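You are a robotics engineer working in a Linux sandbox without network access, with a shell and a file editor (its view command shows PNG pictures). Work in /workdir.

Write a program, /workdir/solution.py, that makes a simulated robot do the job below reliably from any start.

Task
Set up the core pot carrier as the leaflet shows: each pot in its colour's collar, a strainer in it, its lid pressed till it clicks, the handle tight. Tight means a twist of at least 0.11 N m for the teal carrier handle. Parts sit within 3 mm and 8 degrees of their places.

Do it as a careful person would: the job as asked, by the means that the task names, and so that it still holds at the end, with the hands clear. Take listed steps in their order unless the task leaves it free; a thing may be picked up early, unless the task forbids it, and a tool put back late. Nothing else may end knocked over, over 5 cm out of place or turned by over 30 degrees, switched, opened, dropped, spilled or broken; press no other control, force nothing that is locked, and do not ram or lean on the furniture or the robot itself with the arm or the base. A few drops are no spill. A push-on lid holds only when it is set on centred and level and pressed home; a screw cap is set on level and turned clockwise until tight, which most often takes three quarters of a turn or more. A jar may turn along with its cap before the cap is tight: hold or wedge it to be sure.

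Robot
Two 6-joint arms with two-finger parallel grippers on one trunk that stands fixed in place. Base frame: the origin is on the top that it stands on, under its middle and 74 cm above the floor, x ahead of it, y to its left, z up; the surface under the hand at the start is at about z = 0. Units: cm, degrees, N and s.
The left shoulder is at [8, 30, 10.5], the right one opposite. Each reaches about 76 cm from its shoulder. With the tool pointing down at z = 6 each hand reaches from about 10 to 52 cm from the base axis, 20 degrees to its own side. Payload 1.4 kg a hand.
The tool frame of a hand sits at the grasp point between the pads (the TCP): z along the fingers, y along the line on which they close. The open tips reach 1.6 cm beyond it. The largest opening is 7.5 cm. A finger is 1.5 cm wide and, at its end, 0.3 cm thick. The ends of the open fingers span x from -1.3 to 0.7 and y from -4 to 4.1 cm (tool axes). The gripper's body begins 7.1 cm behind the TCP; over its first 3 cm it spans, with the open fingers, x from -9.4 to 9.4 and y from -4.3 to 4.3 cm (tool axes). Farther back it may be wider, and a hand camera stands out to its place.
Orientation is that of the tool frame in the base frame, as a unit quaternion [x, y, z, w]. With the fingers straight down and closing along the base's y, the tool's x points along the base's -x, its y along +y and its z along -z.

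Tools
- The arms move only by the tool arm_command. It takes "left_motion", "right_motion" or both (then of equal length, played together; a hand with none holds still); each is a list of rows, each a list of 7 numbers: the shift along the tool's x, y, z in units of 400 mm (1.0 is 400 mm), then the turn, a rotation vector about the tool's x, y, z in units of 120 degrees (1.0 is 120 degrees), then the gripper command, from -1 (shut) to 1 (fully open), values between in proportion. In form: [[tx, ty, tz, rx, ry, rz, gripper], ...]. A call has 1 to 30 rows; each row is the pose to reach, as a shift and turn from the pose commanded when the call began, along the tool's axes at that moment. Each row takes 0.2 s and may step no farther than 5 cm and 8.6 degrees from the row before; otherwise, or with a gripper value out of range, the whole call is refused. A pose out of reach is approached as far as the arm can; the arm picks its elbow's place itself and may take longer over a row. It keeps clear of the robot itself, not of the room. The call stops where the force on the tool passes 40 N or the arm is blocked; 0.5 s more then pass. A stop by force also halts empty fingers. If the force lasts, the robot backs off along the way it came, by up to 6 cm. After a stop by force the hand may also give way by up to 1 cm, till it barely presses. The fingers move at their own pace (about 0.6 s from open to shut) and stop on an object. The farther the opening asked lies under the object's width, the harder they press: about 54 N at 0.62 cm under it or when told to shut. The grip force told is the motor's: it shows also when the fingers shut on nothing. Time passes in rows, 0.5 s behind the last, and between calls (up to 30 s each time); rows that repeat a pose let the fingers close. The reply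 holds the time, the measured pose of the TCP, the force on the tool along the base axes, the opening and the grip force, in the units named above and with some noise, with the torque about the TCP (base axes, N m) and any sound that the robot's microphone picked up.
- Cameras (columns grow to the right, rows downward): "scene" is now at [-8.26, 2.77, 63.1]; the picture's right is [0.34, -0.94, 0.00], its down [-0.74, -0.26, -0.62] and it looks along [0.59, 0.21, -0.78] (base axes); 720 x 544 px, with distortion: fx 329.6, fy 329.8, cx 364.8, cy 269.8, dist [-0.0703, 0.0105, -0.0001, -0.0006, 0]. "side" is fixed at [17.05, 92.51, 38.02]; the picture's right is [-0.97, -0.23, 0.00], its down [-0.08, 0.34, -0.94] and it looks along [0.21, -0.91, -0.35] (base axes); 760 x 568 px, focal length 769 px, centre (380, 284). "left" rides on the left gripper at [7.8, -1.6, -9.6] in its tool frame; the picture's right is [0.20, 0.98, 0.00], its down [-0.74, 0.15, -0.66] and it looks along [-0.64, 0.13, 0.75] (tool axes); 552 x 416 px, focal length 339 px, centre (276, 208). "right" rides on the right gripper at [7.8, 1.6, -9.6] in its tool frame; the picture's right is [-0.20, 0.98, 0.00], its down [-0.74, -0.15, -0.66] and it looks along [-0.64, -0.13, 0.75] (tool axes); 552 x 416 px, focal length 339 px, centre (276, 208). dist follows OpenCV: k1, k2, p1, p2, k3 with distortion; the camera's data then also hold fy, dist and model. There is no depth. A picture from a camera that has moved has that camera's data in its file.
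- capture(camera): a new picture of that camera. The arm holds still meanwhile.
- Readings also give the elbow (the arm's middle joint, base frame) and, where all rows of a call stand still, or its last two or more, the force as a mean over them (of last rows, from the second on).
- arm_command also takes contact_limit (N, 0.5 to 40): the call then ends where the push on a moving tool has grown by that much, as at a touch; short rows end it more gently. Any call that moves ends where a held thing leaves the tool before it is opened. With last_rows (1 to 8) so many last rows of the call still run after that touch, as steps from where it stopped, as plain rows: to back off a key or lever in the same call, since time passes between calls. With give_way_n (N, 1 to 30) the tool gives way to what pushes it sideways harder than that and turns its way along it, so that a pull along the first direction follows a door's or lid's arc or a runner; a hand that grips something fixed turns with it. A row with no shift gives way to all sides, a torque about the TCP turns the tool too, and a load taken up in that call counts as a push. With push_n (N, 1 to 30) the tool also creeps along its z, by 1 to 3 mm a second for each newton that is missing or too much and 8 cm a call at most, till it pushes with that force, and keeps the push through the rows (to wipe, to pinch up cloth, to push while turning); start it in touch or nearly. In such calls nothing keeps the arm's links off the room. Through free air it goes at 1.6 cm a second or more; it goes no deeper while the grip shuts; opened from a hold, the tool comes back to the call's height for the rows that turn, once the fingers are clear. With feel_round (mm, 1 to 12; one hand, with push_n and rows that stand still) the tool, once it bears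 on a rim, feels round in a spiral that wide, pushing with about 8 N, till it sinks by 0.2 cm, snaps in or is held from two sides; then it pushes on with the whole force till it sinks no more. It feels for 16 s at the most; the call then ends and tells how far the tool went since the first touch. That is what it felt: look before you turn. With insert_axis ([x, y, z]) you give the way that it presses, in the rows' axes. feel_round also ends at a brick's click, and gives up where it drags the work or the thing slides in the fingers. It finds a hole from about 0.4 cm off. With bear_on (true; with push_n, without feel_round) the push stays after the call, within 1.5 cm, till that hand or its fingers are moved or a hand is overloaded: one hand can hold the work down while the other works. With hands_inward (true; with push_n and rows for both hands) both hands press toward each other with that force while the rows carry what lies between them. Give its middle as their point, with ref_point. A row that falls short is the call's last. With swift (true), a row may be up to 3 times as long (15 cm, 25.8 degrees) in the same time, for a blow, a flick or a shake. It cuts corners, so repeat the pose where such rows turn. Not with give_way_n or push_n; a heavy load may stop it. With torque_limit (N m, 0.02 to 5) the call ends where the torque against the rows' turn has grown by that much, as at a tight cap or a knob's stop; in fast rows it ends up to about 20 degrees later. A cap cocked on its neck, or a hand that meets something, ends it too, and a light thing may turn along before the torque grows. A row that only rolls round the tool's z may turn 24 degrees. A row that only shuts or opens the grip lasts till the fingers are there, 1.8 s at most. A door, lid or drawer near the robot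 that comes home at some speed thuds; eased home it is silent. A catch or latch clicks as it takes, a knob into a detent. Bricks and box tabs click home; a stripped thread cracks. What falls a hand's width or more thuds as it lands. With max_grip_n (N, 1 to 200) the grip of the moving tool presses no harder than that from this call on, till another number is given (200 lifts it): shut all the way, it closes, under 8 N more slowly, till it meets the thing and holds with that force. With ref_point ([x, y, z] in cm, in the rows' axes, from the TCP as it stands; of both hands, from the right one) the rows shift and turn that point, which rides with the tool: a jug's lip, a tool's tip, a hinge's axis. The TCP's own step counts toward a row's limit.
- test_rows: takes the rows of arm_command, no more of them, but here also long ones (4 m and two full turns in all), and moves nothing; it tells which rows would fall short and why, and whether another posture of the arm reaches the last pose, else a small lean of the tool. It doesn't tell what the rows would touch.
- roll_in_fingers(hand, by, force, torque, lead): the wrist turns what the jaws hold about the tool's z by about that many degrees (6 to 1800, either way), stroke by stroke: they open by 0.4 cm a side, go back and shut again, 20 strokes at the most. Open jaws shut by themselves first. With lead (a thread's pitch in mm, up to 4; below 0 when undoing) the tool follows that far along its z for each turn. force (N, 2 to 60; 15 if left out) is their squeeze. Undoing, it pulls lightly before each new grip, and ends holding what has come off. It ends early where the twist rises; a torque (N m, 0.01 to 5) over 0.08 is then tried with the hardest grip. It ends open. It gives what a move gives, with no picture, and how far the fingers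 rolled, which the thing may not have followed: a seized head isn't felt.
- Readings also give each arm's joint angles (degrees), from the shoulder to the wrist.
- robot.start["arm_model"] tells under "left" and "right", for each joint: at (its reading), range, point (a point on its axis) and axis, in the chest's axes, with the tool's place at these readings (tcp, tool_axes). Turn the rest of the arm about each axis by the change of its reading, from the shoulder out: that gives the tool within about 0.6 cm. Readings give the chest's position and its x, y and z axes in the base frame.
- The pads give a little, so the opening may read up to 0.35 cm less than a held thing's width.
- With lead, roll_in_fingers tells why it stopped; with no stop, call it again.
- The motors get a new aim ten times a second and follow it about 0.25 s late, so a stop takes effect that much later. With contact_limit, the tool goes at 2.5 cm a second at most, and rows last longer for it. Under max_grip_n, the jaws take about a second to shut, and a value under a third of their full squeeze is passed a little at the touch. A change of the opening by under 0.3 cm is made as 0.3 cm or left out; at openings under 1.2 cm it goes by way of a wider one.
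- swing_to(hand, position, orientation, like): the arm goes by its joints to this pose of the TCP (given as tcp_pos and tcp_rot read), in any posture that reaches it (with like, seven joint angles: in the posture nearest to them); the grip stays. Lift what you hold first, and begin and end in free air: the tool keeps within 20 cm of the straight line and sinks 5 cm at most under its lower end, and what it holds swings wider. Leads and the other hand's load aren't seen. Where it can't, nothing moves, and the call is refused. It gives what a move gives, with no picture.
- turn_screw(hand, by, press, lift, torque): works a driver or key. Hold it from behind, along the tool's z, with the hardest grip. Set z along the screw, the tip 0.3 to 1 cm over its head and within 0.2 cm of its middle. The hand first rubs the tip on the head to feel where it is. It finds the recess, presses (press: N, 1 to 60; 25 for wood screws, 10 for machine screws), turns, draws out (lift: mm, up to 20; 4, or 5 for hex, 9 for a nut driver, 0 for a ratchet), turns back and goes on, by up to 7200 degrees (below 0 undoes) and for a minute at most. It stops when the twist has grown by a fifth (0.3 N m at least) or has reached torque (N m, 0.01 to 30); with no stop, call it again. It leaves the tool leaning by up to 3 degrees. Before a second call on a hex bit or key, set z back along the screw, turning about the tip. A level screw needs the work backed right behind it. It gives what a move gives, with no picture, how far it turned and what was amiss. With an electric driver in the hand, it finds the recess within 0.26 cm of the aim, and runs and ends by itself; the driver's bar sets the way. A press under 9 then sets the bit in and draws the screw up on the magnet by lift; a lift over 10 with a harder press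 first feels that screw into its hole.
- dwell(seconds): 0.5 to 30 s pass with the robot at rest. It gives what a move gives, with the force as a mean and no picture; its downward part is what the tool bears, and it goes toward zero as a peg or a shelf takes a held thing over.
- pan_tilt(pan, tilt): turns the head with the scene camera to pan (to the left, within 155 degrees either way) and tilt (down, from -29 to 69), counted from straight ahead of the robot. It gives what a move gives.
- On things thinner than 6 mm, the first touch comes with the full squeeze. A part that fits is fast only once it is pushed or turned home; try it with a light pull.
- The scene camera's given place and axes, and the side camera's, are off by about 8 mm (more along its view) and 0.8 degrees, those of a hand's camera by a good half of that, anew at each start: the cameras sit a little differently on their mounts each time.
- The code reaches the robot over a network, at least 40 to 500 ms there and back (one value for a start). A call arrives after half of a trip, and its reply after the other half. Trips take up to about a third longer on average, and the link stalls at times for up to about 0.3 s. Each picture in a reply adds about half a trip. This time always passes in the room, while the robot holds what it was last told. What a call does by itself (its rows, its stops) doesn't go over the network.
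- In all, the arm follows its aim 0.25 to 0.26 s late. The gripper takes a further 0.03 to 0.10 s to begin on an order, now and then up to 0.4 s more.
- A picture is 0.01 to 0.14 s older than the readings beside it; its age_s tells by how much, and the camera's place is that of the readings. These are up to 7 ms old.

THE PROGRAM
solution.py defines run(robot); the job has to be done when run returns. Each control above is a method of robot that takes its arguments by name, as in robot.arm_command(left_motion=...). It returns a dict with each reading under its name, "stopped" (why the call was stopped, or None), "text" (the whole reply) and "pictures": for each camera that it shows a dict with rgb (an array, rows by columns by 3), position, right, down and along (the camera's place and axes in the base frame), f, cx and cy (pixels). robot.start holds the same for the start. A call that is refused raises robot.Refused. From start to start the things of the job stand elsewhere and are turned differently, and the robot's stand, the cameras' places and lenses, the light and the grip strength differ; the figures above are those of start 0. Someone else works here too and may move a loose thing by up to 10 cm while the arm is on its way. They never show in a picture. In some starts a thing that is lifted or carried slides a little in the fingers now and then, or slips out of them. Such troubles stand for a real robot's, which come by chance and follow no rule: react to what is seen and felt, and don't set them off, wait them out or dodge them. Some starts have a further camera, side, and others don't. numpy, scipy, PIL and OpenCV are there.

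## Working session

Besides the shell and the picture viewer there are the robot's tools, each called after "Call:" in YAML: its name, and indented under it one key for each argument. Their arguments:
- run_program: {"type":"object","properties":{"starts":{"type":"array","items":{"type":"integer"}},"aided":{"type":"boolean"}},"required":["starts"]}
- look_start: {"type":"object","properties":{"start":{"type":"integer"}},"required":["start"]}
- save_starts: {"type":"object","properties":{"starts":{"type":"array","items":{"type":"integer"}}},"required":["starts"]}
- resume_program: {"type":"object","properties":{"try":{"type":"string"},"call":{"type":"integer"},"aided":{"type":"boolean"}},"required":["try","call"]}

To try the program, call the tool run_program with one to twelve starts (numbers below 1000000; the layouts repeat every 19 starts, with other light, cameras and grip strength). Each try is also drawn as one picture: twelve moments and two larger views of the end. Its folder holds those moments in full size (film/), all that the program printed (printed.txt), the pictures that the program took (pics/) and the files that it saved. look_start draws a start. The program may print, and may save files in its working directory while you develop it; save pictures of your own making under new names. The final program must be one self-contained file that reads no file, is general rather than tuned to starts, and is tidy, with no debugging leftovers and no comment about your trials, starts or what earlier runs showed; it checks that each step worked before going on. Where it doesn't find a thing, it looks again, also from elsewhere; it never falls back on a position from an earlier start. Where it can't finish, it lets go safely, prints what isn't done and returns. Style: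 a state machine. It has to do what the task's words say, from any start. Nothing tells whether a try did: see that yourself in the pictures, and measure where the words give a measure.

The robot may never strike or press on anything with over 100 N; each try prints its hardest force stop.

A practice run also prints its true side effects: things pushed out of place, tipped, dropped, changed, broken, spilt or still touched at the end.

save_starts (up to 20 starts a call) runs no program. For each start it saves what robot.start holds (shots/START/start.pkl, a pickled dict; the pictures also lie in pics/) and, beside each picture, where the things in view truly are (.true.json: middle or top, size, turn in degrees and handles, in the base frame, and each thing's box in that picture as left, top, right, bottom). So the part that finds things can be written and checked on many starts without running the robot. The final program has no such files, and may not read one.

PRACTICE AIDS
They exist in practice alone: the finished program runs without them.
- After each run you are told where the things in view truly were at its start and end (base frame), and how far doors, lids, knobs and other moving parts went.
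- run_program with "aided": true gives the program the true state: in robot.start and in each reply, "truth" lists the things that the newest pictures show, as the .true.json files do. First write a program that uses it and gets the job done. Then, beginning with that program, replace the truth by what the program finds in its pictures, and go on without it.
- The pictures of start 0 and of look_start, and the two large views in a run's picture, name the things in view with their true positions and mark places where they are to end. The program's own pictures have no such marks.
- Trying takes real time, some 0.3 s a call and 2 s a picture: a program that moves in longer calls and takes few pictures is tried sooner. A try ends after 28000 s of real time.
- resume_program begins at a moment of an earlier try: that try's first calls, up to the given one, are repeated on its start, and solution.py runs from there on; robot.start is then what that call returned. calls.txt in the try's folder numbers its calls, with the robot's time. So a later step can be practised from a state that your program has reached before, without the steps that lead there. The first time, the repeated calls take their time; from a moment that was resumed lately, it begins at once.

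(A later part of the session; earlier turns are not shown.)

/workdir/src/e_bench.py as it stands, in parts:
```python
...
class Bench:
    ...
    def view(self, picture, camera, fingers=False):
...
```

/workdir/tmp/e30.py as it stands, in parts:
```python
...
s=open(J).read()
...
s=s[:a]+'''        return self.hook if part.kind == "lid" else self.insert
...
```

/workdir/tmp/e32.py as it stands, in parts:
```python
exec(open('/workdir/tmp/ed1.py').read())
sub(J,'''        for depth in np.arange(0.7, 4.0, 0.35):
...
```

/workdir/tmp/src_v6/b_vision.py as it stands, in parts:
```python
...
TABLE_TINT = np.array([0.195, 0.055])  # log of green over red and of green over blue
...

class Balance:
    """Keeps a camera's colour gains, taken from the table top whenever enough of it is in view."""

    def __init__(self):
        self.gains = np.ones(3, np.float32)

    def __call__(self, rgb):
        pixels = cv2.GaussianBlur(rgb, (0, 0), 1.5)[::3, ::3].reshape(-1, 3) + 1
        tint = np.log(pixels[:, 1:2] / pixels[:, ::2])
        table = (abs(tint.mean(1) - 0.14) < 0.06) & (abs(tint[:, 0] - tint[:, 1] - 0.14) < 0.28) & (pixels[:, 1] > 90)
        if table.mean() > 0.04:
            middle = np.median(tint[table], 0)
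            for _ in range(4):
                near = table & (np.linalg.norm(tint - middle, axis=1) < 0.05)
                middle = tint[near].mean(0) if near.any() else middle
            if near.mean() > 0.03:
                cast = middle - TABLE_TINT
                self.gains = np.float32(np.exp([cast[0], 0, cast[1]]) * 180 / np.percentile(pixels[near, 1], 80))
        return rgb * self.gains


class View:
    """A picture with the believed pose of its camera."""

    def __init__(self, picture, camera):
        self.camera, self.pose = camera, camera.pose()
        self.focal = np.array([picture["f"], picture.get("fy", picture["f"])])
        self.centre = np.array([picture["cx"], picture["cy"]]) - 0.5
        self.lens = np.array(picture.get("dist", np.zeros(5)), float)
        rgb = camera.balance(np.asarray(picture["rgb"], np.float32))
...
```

```bash
cd /workdir && tail -c 1800 src/g_job.py; cat > dev/cast.py <<'EOF'
import sys,glob,os,cv2,numpy as np
ns={}
exec(open('/workdir/src/a_geometry.py').read()+open('/workdir/src/b_vision.py').read(),ns)
run=sys.argv[1]
files=[f for f in sorted(glob.glob(f'/workdir/runs/{run}/pics/*.png'),key=lambda f:int(os.path.basename(f).split('_')[0]))]
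B={}
for k,f in enumerate(files):
    cam=os.path.basename(f).split('_')[1].split('.')[0]
    if cam=='side': continue
    b=B.setdefault(cam,ns['Balance']())
    rgb=np.float32(cv2.imread(f)[...,::-1]); b(rgb)
    px=cv2.GaussianBlur(rgb,(0,0),1.5)[::3,::3].reshape(-1,3)+1
    tint=np.log(px[:,1:2]/px[:,::2]); ok=px[:,1]>90
    H,xe,ye=np.histogram2d(tint[ok,0],tint[ok,1],bins=80,range=[[-.4,.6],[-.5,.5]])
    H=cv2.GaussianBlur(H,(0,0),1); i,j=np.unravel_index(H.argmax(),H.shape)
    if k%4==0: print(os.path.basename(f),np.round(b.gains,3),'mode %.3f %.3f'%(xe[i]+.006,ye[j]+.006))
EOF
python dev/cast.py 025_start112 | head -50
```

```text
      if view:
                doubted = [part for part in doubted if not (self.bench.confirm(view, part) and self.sits_well(part))]
        for part in doubted:
            part.fast = False
        return self.choose

    def recover(self):
        """After a stopped move: notes a part that was lost, and gets the hands clear."""
        bench = self.bench
        self.jostle(10)
        for arm in self.arms:
            part = arm.held
            if part and arm.empty and self.move.berth and self.off_seat(part) < 2:
                self.seat(part, self.move.berth, SEAT[part.kind], spread((0.06, 0.06, 0.3), 1.5))
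            elif part and arm.empty:
                arm.held = None
                part.put(None, upright(at_height(part.middle(), 0)), ANYWHERE)
                part.known, part.vague, self.looks = False, True, 0
            elif not part and arm.grip == -1 and arm.opening > 0.5:
                arm.jaws(arm.opening + 1.0)
            if not arm.parked:
                self.planner.spurn(arm.hand)
                arm.rise(3.0)
        if self.move and self.move.arm.held:
            return self.carry if self.move.berth else self.put_away
        return self.choose

    def finish(self):
        """Sets down what is still held and takes the hands away."""
        for arm in self.arms:
            if arm.held:
                stance = self.planner.putting_away(arm, arm.held)
                if stance:
                    self.travel(arm, stance.hand.shifted(LIFT * UP))
                    arm.glide(stance.hand, 0.6)
                arm.held = None
            if arm.grip == -1 and arm.opening > 0.5:
                arm.jaws(arm.opening + 1.2)
                arm.rise(LIFT)
            self.park(arm)
        return None


def run(robot):
    Job(robot).run()
000_scene.png [1.311 1.289 1.288] mode 0.006 -0.044
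011_scene.png [1.308 1.286 1.286] mode 0.219 0.056
023_right.png [1. 1. 1.] mode 0.206 -0.094
036_left.png [1.03  1.046 1.063] mode -0.007 0.043
048_left.png [1.125 1.126 1.152] mode 0.194 0.081
060_right.png [1. 1. 1.] mode 0.219 -0.094
073_right.png [1. 1. 1.] mode 0.219 -0.094
084_right.png [1. 1. 1.] mode 0.219 -0.094
096_right.png [1. 1. 1.] mode 0.219 -0.094
105_right.png [1. 1. 1.] mode 0.219 -0.094
120_left.png [1.016 1.018 1.04 ] mode 0.194 0.081
129_left.png [1.016 1.017 1.04 ] mode 0.206 0.081
143_right.png [1. 1. 1.] mode 0.206 -0.094
152_right.png [1. 1. 1.] mode 0.219 -0.094
162_right.png [1. 1. 1.] mode 0.206 -0.094
173_right.png [1. 1. 1.] mode 0.006 -0.119
184_left.png [1.024 1.029 1.051] mode -0.019 0.056
195_left.png [1.027 1.027 1.05 ] mode 0.194 0.081
205_left.png [0.974 0.976 0.997] mode 0.194 0.081
216_left.png [1.002 1.008 1.03 ] mode 0.194 0.081
225_left.png [1.044 1.048 1.071] mode 0.194 0.081
237_right.png [1. 1. 1.] mode 0.206 -0.094
246_right.png [1. 1. 1.] mode 0.206 -0.094
259_left.png [0.96  0.966 0.987] mode 0.194 0.081
268_left.png [1.08  1.083 1.109] mode 0.194 0.081
281_right.png [1. 1. 1.] mode 0.206 -0.094
294_scene.png [1.318 1.294 1.295] mode 0.006 0.006
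302_right.png [1. 1. 1.] mode 0.206 -0.094
313_right.png [1. 1. 1.] mode 0.219 -0.094
324_right.png [1. 1. 1.] mode 0.219 -0.094
335_right.png [1. 1. 1.] mode 0.219 -0.094
347_right.png [1. 1. 1.] mode 0.206 -0.094
356_left.png [0.992 0.996 1.017] mode -0.007 0.056
368_right.png [1. 1. 1.] mode 0.206 -0.094
379_right.png [1. 1. 1.] mode 0.219 -0.094
389_right.png [1. 1. 1.] mode 0.194 -0.106
399_scene.png [1.303 1.282 1.282] mode 0.206 0.056
409_right.png [1. 1. 1.] mode 0.194 -0.094
420_right.png [1. 1. 1.] mode 0.206 -0.094
```

```bash
cd /workdir && ls shots | wc -l && ls runs | wc -l && cat > dev/cast2.py <<'EOF'
import sys,glob,os,cv2,numpy as np,pickle
from concurrent.futures import ProcessPoolExecutor
def hist(f):
    rgb=np.float32(cv2.imread(f)[...,::-1])
    px=cv2.GaussianBlur(rgb,(0,0),1.5)[::3,::3].reshape(-1,3)+1
    tint=np.log(px[:,1:2]/px[:,::2]); ok=(px[:,1]>90)&(px.max(1)<250)
    H,xe,ye=np.histogram2d(tint[ok,0],tint[ok,1],bins=100,range=[[-.4,.6],[-.5,.5]])
    return H/len(px)
def one(d):
    out={}
    for cam in ('left','right','scene'):
        fs=sorted(glob.glob(d+'/pics/*_%s.png'%cam))
        if not fs: continue
        H=np.mean([hist(f) for f in fs[::max(1,len(fs)//10)]],0)
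        H=cv2.GaussianBlur(H,(0,0),1); pk=[]
        for _ in range(2):
            i,j=np.unravel_index(H.argmax(),H.shape); 
            m=H[max(i-5,0):i+6,max(j-5,0):j+6]; pk.append((-.395+i/100,-.495+j/100,m.sum())); m[:]=0
        out[cam]=pk
    return d,out
if __name__=='__main__':
    ds={}
    for d in sorted(glob.glob('/workdir/shots/*')): ds[int(os.path.basename(d))]=d
    for d in sorted(glob.glob('/workdir/runs/02[45]_start*')): ds[int(d.split('start')[1])]=d
    with ProcessPoolExecutor(8) as ex:
        for d,o in ex.map(one,[ds[k] for k in sorted(ds)]):
            print(os.path.basename(d)[-8:].rjust(8),' | '.join(c[0]+' '+' '.join('(%.2f %.2f %.2f)'%p for p in pk) for c,pk in o.items()))
EOF
nproc; python dev/cast2.py | cut -c1-150 | tail -60
```

```text
19
68
2
       0 l (0.24 0.06 0.23) (0.05 0.04 0.10) | r (0.22 0.05 0.21) (-0.35 -0.15 0.11) | s (0.26 0.06 0.24) (0.07 -0.05 0.35)
       1 l (0.12 0.12 0.48) (-0.07 0.03 0.09) | r (0.07 0.15 0.30) (-0.12 0.11 0.13) | s (-0.07 -0.01 0.44) (0.12 0.10 0.23)
       2 l (0.23 0.06 0.36) (0.04 -0.05 0.20) | r (0.22 0.06 0.46) (0.02 0.01 0.03) | s (0.21 0.06 0.26) (0.02 0.01 0.34)
       3 l (0.16 0.10 0.51) (-0.04 -0.01 0.06) | r (0.17 0.11 0.29) (-0.04 0.08 0.15) | s (0.21 0.07 0.31) (0.03 -0.01 0.38)
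       4 l (0.18 0.07 0.52) (-0.03 -0.04 0.07) | r (0.21 0.03 0.30) (-0.34 -0.17 0.07) | s (0.21 0.05 0.34) (-0.01 -0.07 0.23)
       5 l (0.19 0.14 0.48) (-0.01 0.04 0.08) | r (0.19 0.14 0.35) (-0.01 0.10 0.10) | s (0.16 0.17 0.28) (-0.05 0.06 0.33)
       6 l (0.16 0.09 0.22) (-0.05 0.07 0.17) | r (0.20 0.06 0.21) (-0.36 -0.15 0.15) | s (0.20 0.05 0.29) (0.01 -0.03 0.37)
       7 l (0.17 0.09 0.55) (-0.04 -0.01 0.07) | r (0.17 0.07 0.29) (-0.01 0.06 0.12) | s (0.17 0.08 0.31) (-0.04 -0.03 0.30)
       8 l (0.23 0.06 0.49) (0.03 -0.05 0.06) | r (0.21 0.07 0.36) (-0.32 -0.14 0.06) | s (0.20 0.06 0.31) (0.01 -0.04 0.36)
       9 l (0.17 0.10 0.47) (-0.03 0.01 0.08) | r (0.10 0.16 0.31) (-0.10 0.12 0.20) | s (0.18 0.10 0.37) (-0.02 -0.01 0.25)
      10 l (0.19 0.07 0.48) (-0.01 -0.05 0.09) | r (0.20 0.07 0.23) (-0.38 -0.14 0.14) | s (0.22 0.06 0.38) (0.03 -0.02 0.34)
      11 l (0.20 0.08 0.50) (0.01 -0.03 0.07) | r (0.19 0.12 0.26) (-0.01 0.10 0.12) | s (0.19 0.11 0.23) (-0.01 0.04 0.49)
      12 l (0.20 0.10 0.50) (-0.01 -0.01 0.06) | r (0.19 0.14 0.22) (-0.01 0.10 0.16) | s (0.19 0.11 0.30) (-0.01 0.04 0.38)
      13 l (0.20 0.10 0.43) (0.05 0.03 0.14) | r (0.18 0.12 0.41) (0.16 -0.05 0.02) | s (0.23 0.08 0.23) (0.01 -0.03 0.36)
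      14 l (0.22 0.04 0.52) (0.03 -0.07 0.11) | r (0.21 0.04 0.28) (0.03 0.02 0.16) | s (0.33 -0.03 0.24) (0.14 -0.08 0.42)
      15 l (0.22 0.06 0.22) (0.02 0.04 0.17) | r (0.19 0.07 0.19) (-0.36 -0.12 0.14) | s (-0.07 -0.01 0.41) (0.14 0.10 0.22)
      16 l (0.19 0.07 0.53) (-0.02 -0.04 0.09) | r (0.22 0.07 0.30) (0.01 0.04 0.17) | s (-0.03 -0.02 0.39) (0.18 0.10 0.24)
      17 l (0.17 0.10 0.38) (-0.03 -0.01 0.20) | r (0.21 0.07 0.46) (0.02 0.03 0.03) | s (0.17 0.07 0.27) (-0.03 -0.03 0.33)
      18 l (0.19 0.10 0.49) (0.01 0.04 0.08) | r (0.26 0.07 0.40) (0.07 -0.03 0.07) | s (0.19 0.10 0.33) (-0.01 0.01 0.30)
start100 l (0.21 0.07 0.35) (-0.01 0.04 0.11) | r (0.19 0.07 0.27) (-0.02 0.06 0.08) | s (0.24 0.05 0.30) (0.04 -0.07 0.30)
start101 l (0.16 0.10 0.22) (-0.05 0.07 0.15) | r (0.18 0.07 0.36) (-0.03 0.05 0.11) | s (0.17 0.09 0.32) (0.04 0.02 0.24)
start102 l (0.27 0.07 0.32) (0.05 0.05 0.14) | r (0.21 0.11 0.26) (0.01 0.09 0.10) | s (0.28 0.06 0.27) (0.07 -0.05 0.34)
start103 l (0.20 0.07 0.34) (0.01 0.04 0.09) | r (0.23 0.07 0.27) (0.03 -0.01 0.14) | s (0.22 0.08 0.29) (0.02 -0.02 0.38)
start104 l (0.30 0.03 0.38) (0.10 -0.01 0.14) | r (0.18 0.07 0.27) (-0.01 0.05 0.12) | s (0.17 0.08 0.35) (-0.03 -0.03 0.32)
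start105 l (0.19 0.10 0.31) (0.01 0.07 0.16) | r (0.17 0.12 0.26) (-0.03 0.10 0.12) | s (0.18 0.14 0.26) (-0.01 0.03 0.39)
start106 l (0.10 0.12 0.29) (-0.10 0.09 0.16) | r (0.21 0.08 0.22) (0.01 0.06 0.14) | s (0.22 0.07 0.34) (0.03 -0.03 0.27)
start107 l (0.19 0.08 0.36) (-0.01 0.07 0.10) | r (0.20 0.07 0.27) (0.01 0.05 0.12) | s (0.19 0.08 0.27) (-0.01 -0.03 0.38)
start108 l (0.21 0.07 0.26) (0.01 0.04 0.16) | r (0.21 0.05 0.24) (0.01 0.02 0.16) | s (0.24 0.02 0.26) (0.04 -0.09 0.30)
start109 l (0.21 0.11 0.36) (-0.01 0.07 0.10) | r (0.26 0.08 0.26) (0.04 0.06 0.13) | s (0.19 0.12 0.31) (-0.01 0.02 0.27)
start110 l (0.21 0.07 0.25) (0.01 0.05 0.15) | r (0.21 0.08 0.30) (0.01 0.06 0.12) | s (0.19 0.07 0.31) (0.01 -0.04 0.23)
start111 l (0.21 0.07 0.36) (0.02 0.04 0.14) | r (0.17 0.08 0.25) (-0.01 0.06 0.13) | s (0.19 0.08 0.28) (0.01 -0.03 0.36)
start112 l (0.19 0.07 0.29) (-0.01 0.06 0.14) | r (0.21 -0.09 0.26) (0.01 -0.12 0.15) | s (0.21 0.06 0.22) (0.01 -0.04 0.35)
start113 l (0.20 0.07 0.35) (-0.02 0.04 0.11) | r (0.20 0.07 0.29) (-0.01 0.05 0.12) | s (0.17 0.07 0.26) (-0.03 -0.03 0.41)
start114 l (0.17 0.07 0.27) (-0.04 0.05 0.13) | r (0.20 0.07 0.36) (0.01 0.04 0.07) | s (0.22 0.05 0.34) (0.03 -0.07 0.24)
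start115 l (0.17 0.09 0.37) (-0.02 0.07 0.11) | r (0.17 0.08 0.26) (-0.03 0.06 0.12) | s (-0.08 0.05 0.40) (0.11 0.16 0.24)
start116 l (0.28 0.07 0.29) (0.07 -0.03 0.14) | r (0.28 0.05 0.26) (0.05 0.02 0.12) | s (0.04 -0.07 0.36) (0.24 0.05 0.22)
start117 l (0.21 0.03 0.33) (0.01 -0.01 0.12) | r (0.21 0.07 0.28) (0.01 0.05 0.14) | s (0.22 0.05 0.30) (0.02 -0.05 0.35)
start118 l (0.15 0.14 0.34) (-0.05 0.10 0.10) | r (0.12 0.12 0.28) (-0.07 0.05 0.09) | s (0.17 0.10 0.33) (-0.04 -0.01 0.28)
```

```bash
cd /workdir && cp -r src tmp/src_v7 && python - <<'EOF'
exec(open('/workdir/tmp/ed1.py').read())
s=open(V).read()
a=s.index('class Balance:'); b=s.index('class View:')
s=s[:a]+'''class Balance:
    """Keeps a camera's colour gains, taken from the table top whenever enough of it is in view."""

    TINTS = np.arange(-0.25, 0.55, 0.01)

    def __init__(self):
        self.gains, self.counts = np.ones(3, np.float32), np.zeros((len(self.TINTS) - 1,) * 2)

    def __call__(self, rgb):
        pixels = cv2.GaussianBlur(rgb, (0, 0), 1.5)[::3, ::3].reshape(-1, 3) + 1
        tint, lit = np.log(pixels[:, 1:2] / pixels[:, ::2]), pixels[:, 1] > 90
        self.counts += np.histogram2d(*tint[lit].T, self.TINTS)[0]
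        # Of the tints that the camera sees most, the table's is the least red; the others are greys.
        odds = cv2.GaussianBlur(self.counts, (0, 0), 2) * np.exp(7 * self.TINTS[1:, None])
        middle = self.TINTS[list(np.unravel_index(odds.argmax(), odds.shape))]
        for _ in range(4):
            table = lit & (np.linalg.norm(tint - middle, axis=1) < 0.05)
            middle = tint[table].mean(0) if table.any() else middle
        if table.mean() > 0.03:
            cast = middle - TABLE_TINT
            self.gains = np.float32(np.exp([cast[0], 0, cast[1]]) * 180 / np.percentile(pixels[table, 1], 80))
        return rgb * self.gains


'''+s[b:]
open(V,'w').write(s)
EOF
cat > dev/cast3.py <<'EOF'
import sys,glob,os,cv2,numpy as np
from concurrent.futures import ProcessPoolExecutor
N={};O={}
exec(open('/workdir/src/a_geometry.py').read()+open('/workdir/src/b_vision.py').read(),N)
exec(open('/workdir/src/a_geometry.py').read()+open('/workdir/tmp/src_v7/b_vision.py').read(),O)
CASTS=[(1,1,1),(1.18,1,1),(.85,1,1),(1,1.18,1),(1,.85,1),(1,1,.85)]
def one(d):
    out=[]
    for cam in ('left','right','scene'):
        fs=sorted(glob.glob(d+'/pics/*_%s.png'%cam),key=lambda f:int(os.path.basename(f).split('_')[0]))
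        if 'runs' in d and cam!='scene': fs=fs[1:]
        if not fs: continue
        fs=fs[:4]+fs[4::8]
        ims=[np.float32(cv2.imread(f)[...,::-1]) for f in fs]
        o=O['Balance'](); G=[]
        for im in ims: o(im); G.append(o.gains)
        ref=np.log(G); res=[]
        for c in CASTS:
            n=N['Balance'](); G=[]
            for im in (ims if c==(1,1,1) else ims[:6]): n(np.minimum(im*np.float32(c),255)); G.append(n.gains*c)
            G=np.log(G)
            if c==(1,1,1): e=G-ref; ref=G
            else: e=G-ref[:len(G)]
            res.append(abs(e-e[:,1:2]).max())
        out.append(cam[0]+' '+' '.join('%3d'%round(100*r) for r in res))
    return d,out
if __name__=='__main__':
    ds=sorted(glob.glob('/workdir/shots/*'))+sorted(glob.glob('/workdir/runs/02[45]_start*'))
    with ProcessPoolExecutor(2) as ex:
        for d,o in ex.map(one,ds): print(os.path.basename(d)[-8:].rjust(8),' | '.join(o))
EOF
time python dev/cast3.py
```

```text
       0 l   0   0   0   0   0   0 | r   0   0   0   0   0   0 | s   0   0   0   0   0   0
       1 l   0   0   0   0   0   0 | r   0   0   0   0   0   0 | s   0   0   0   0   0   0
      10 l   0   0   0   0   0   0 | r   0   0   0   0   0   0 | s   0   0   0   0   0   0
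      11 l   0   0   0   0   0   0 | r   0   0   0   0   0   0 | s   0   0   0   0   0   0
      12 l   0   0   0   0   0   0 | r   0   0   0   0   0   0 | s   0   0   0   0   0   0
      13 l   0   0   0   0   0   0 | r   0   0   0   0   0   0 | s   0   0   0   0   0   0
      14 l   0   0   0   0   0   0 | r   0   0   0   0   0   0 | s   0   0   0   0   0   0
      15 l   0   0   0   0   0   0 | r   0   0   0   0   0   0 | s   0   0   0   0   0   0
      16 l   0   0   0   0   0   0 | r   0   0   0   0   0   0 | s   0   0   0   0   0   0
      17 l   0   0   0   0   0   0 | r   0   0   0   0   0   0 | s   0   0   0   0   0   0
      18 l   0   0   0   0   0   0 | r   0   0   0   0   0   0 | s   0   0   0   0   0   0
       2 l   0   0   0   0   0   0 | r   0   0   0   0   0   0 | s   0   0   0   0   0   0
       3 l   0   0   0   0   0   0 | r   0   0   0   0   0   0 | s   0   0   0   0   0   0
       4 l   0   0   0   0   0   0 | r   0   0   0   0   0   0 | s   0   0   0   0   0   0
       5 l   0   0   0   0   0   0 | r   0   0   0   0   0   0 | s   0   0   0   0   0   0
       6 l   0   0   0   0   0   0 | r   0   0   0   0   0   0 | s   0   0   0   0   0   0
       7 l   0   0   0   0   0   0 | r   0   0   0   0   0   0 | s   0   0   0   0   0   0
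       8 l   0   0   0   0   0   0 | r   0   0   0   0   0   0 | s   0   0   0   0   0   0
       9 l   0   0   0   0   0   0 | r   0   0   0   0   0   0 | s   0   0   0   0   0   0
start100 l   0   0   0   0   0   0 | r   0   0   0   0   0   0 | s   0   0   0   0   0   0
start101 l   0   0   0   0   0   0 | r   0   0   0   0   0   0 | s   0   0   0   0   0   0
start102 l   0   0   0   0   0   0 | r   0   0   0   0   0   0 | s   0   0   0   0   0   0
start103 l   0   0   0   0   0   0 | r   0   0   0   0   0   0 | s   0   0   0   0   0   0
start104 l   0   0   0   0   0   0 | r   0   0   0   0   0   0 | s   0   0   0   0   0   0
start105 l   0   0   0   0   0   0 | r   0   0   0   0   0   0 | s   0   0   0   0   0   0
start106 l   0   0   0   0   0   0 | r   0   0   0   0   0   0 | s   0   0   0   0   0   0
start107 l   0   0   0   0   0   0 | r   0   0   0   0   0   0 | s   0   0   0   0   0   0
start108 l   0   0   0   0   0   0 | r   0   0   0   0   0   0 | s   0   0   0   0   0   0
start109 l   0   0   0   0   0   0 | r   0   0   0   0   0   0 | s   0   0   0   0   0   0
start103 l   0   0   0   0   0   0 | r   0   0   0   0   0   0 | s   0   0   0   0   0   0
start105 l   0   0   0   0   0   0 | r   0   0   0   0   0   0 | s   0   0   0   0   0   0
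start108 l   0   0   0   0   0   0 | r   0   0   0   0   0   0 | s   0   0   0   0   0   0
start110 l   0   0   0   0   0   0 | r   0   0   0   0   0   0 | s   0   0   0   0   0   0
start111 l   0   0   0   0   0   0 | r   0   0   0   0   0   0 | s   0   0   0   0   0   0
start112 l   0   0   0   0   0   0 | r  15   0   0   0   0   0 | s   0   0   0   0   0   0
start113 l   0   0   0   0   0   0 | r   0   0   0   0   0   0 | s   0   0   0   0   0   0
start114 l   0   0   0   0   0   0 | r   0   0   0   0   0   0 | s   0   0   0   0   0   0
start115 l   0   0   0   0   0   0 | r   0   0   0   0   0   0 | s   0   0   0   0   0   0
start116 l   0   0   0   0   0   0 | r   0   0   0   0   0   0 | s   0   0   0   0   0   0
start117 l   0   0   0   0   0   0 | r   0   0   0   0   0   0 | s   0   0   0   0   0   0
start118 l   0   0   0   0   0   0 | r   0   0   0   0   0   0 | s   0   0   0   0   0   0
real	0m16.218s
user	0m30.917s
sys	0m0.999s
```

```bash
cd /workdir && cat > dev/cast4.py <<'EOF'
import sys,glob,os,cv2,numpy as np
N={}
exec(open('/workdir/src/a_geometry.py').read()+open('/workdir/src/b_vision.py').read(),N)
ds=sorted(glob.glob('/workdir/shots/*'))+sorted(glob.glob('/workdir/runs/02[45]_start*'))
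R={}
for d in ds:
    for cam in ('left','right','scene'):
        f=sorted(glob.glob(d+'/pics/*_%s.png'%cam),key=lambda f:int(os.path.basename(f).split('_')[0]))
        f=f[min(len(f)-1,1)]
        im=np.float32(cv2.imread(f)[...,::-1]); b=N['Balance'](); b(im)
        g=im[...,1]; hp=g-cv2.GaussianBlur(g,(0,0),1.5); noise=1.48*np.median(abs(hp[g>100]))
        g1=cv2.GaussianBlur(g,(0,0),.6); g2=cv2.GaussianBlur(g,(0,0),2)
        m=lambda g:np.percentile(np.hypot(*np.gradient(g)),99.5)
        R.setdefault(cam[0]=='s',[]).append((b.gains[1],noise,m(g1)/m(g2),(im.max(2)>253).mean(),os.path.basename(d)[-3:]+cam[0]))
for k,v in R.items():
    for i,n in enumerate(('gain','noise','sharp','clip')):
        v.sort(key=lambda r:r[i]); print('scene' if k else 'hand',n,[('%.2f'%r[i],r[-1]) for r in v[:3]],'med %.2f'%v[len(v)//2][i],[('%.2f'%r[i],r[-1]) for r in v[-3:]])
EOF
python dev/cast4.py; python build.py z_debug
```

```text
hand gain [('0.86', '111l'), ('0.88', '14l'), ('0.88', '3l')] med 1.05 [('1.25', '13r'), ('1.28', '16r'), ('1.28', '109l')]
hand noise [('0.71', '4r'), ('0.76', '14l'), ('0.80', '5r')] med 1.43 [('2.75', '111l'), ('2.79', '105l'), ('2.80', '105l')]
hand sharp [('1.58', '8r'), ('1.61', '4r'), ('1.75', '102r')] med 2.12 [('2.59', '16r'), ('2.59', '1r'), ('2.76', '110l')]
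hand clip [('0.00', '8r'), ('0.00', '4r'), ('0.00', '102r')] med 0.00 [('0.01', '111l'), ('0.02', '114l'), ('0.04', '112r')]
scene gain [('0.84', '104s'), ('0.89', '1s'), ('0.90', '10s')] med 0.99 [('1.13', '4s'), ('1.26', '13s'), ('1.29', '112s')]
scene noise [('0.90', '16s'), ('0.93', '113s'), ('0.98', '100s')] med 1.52 [('2.75', '11s'), ('2.76', '14s'), ('2.78', '115s')]
scene sharp [('2.09', '110s'), ('2.13', '3s'), ('2.14', '7s')] med 2.31 [('2.59', '13s'), ('2.60', '2s'), ('2.72', '100s')]
scene clip [('0.00', '110s'), ('0.00', '3s'), ('0.00', '7s')] med 0.00 [('0.01', '116s'), ('0.02', '115s'), ('0.03', '104s')]
```

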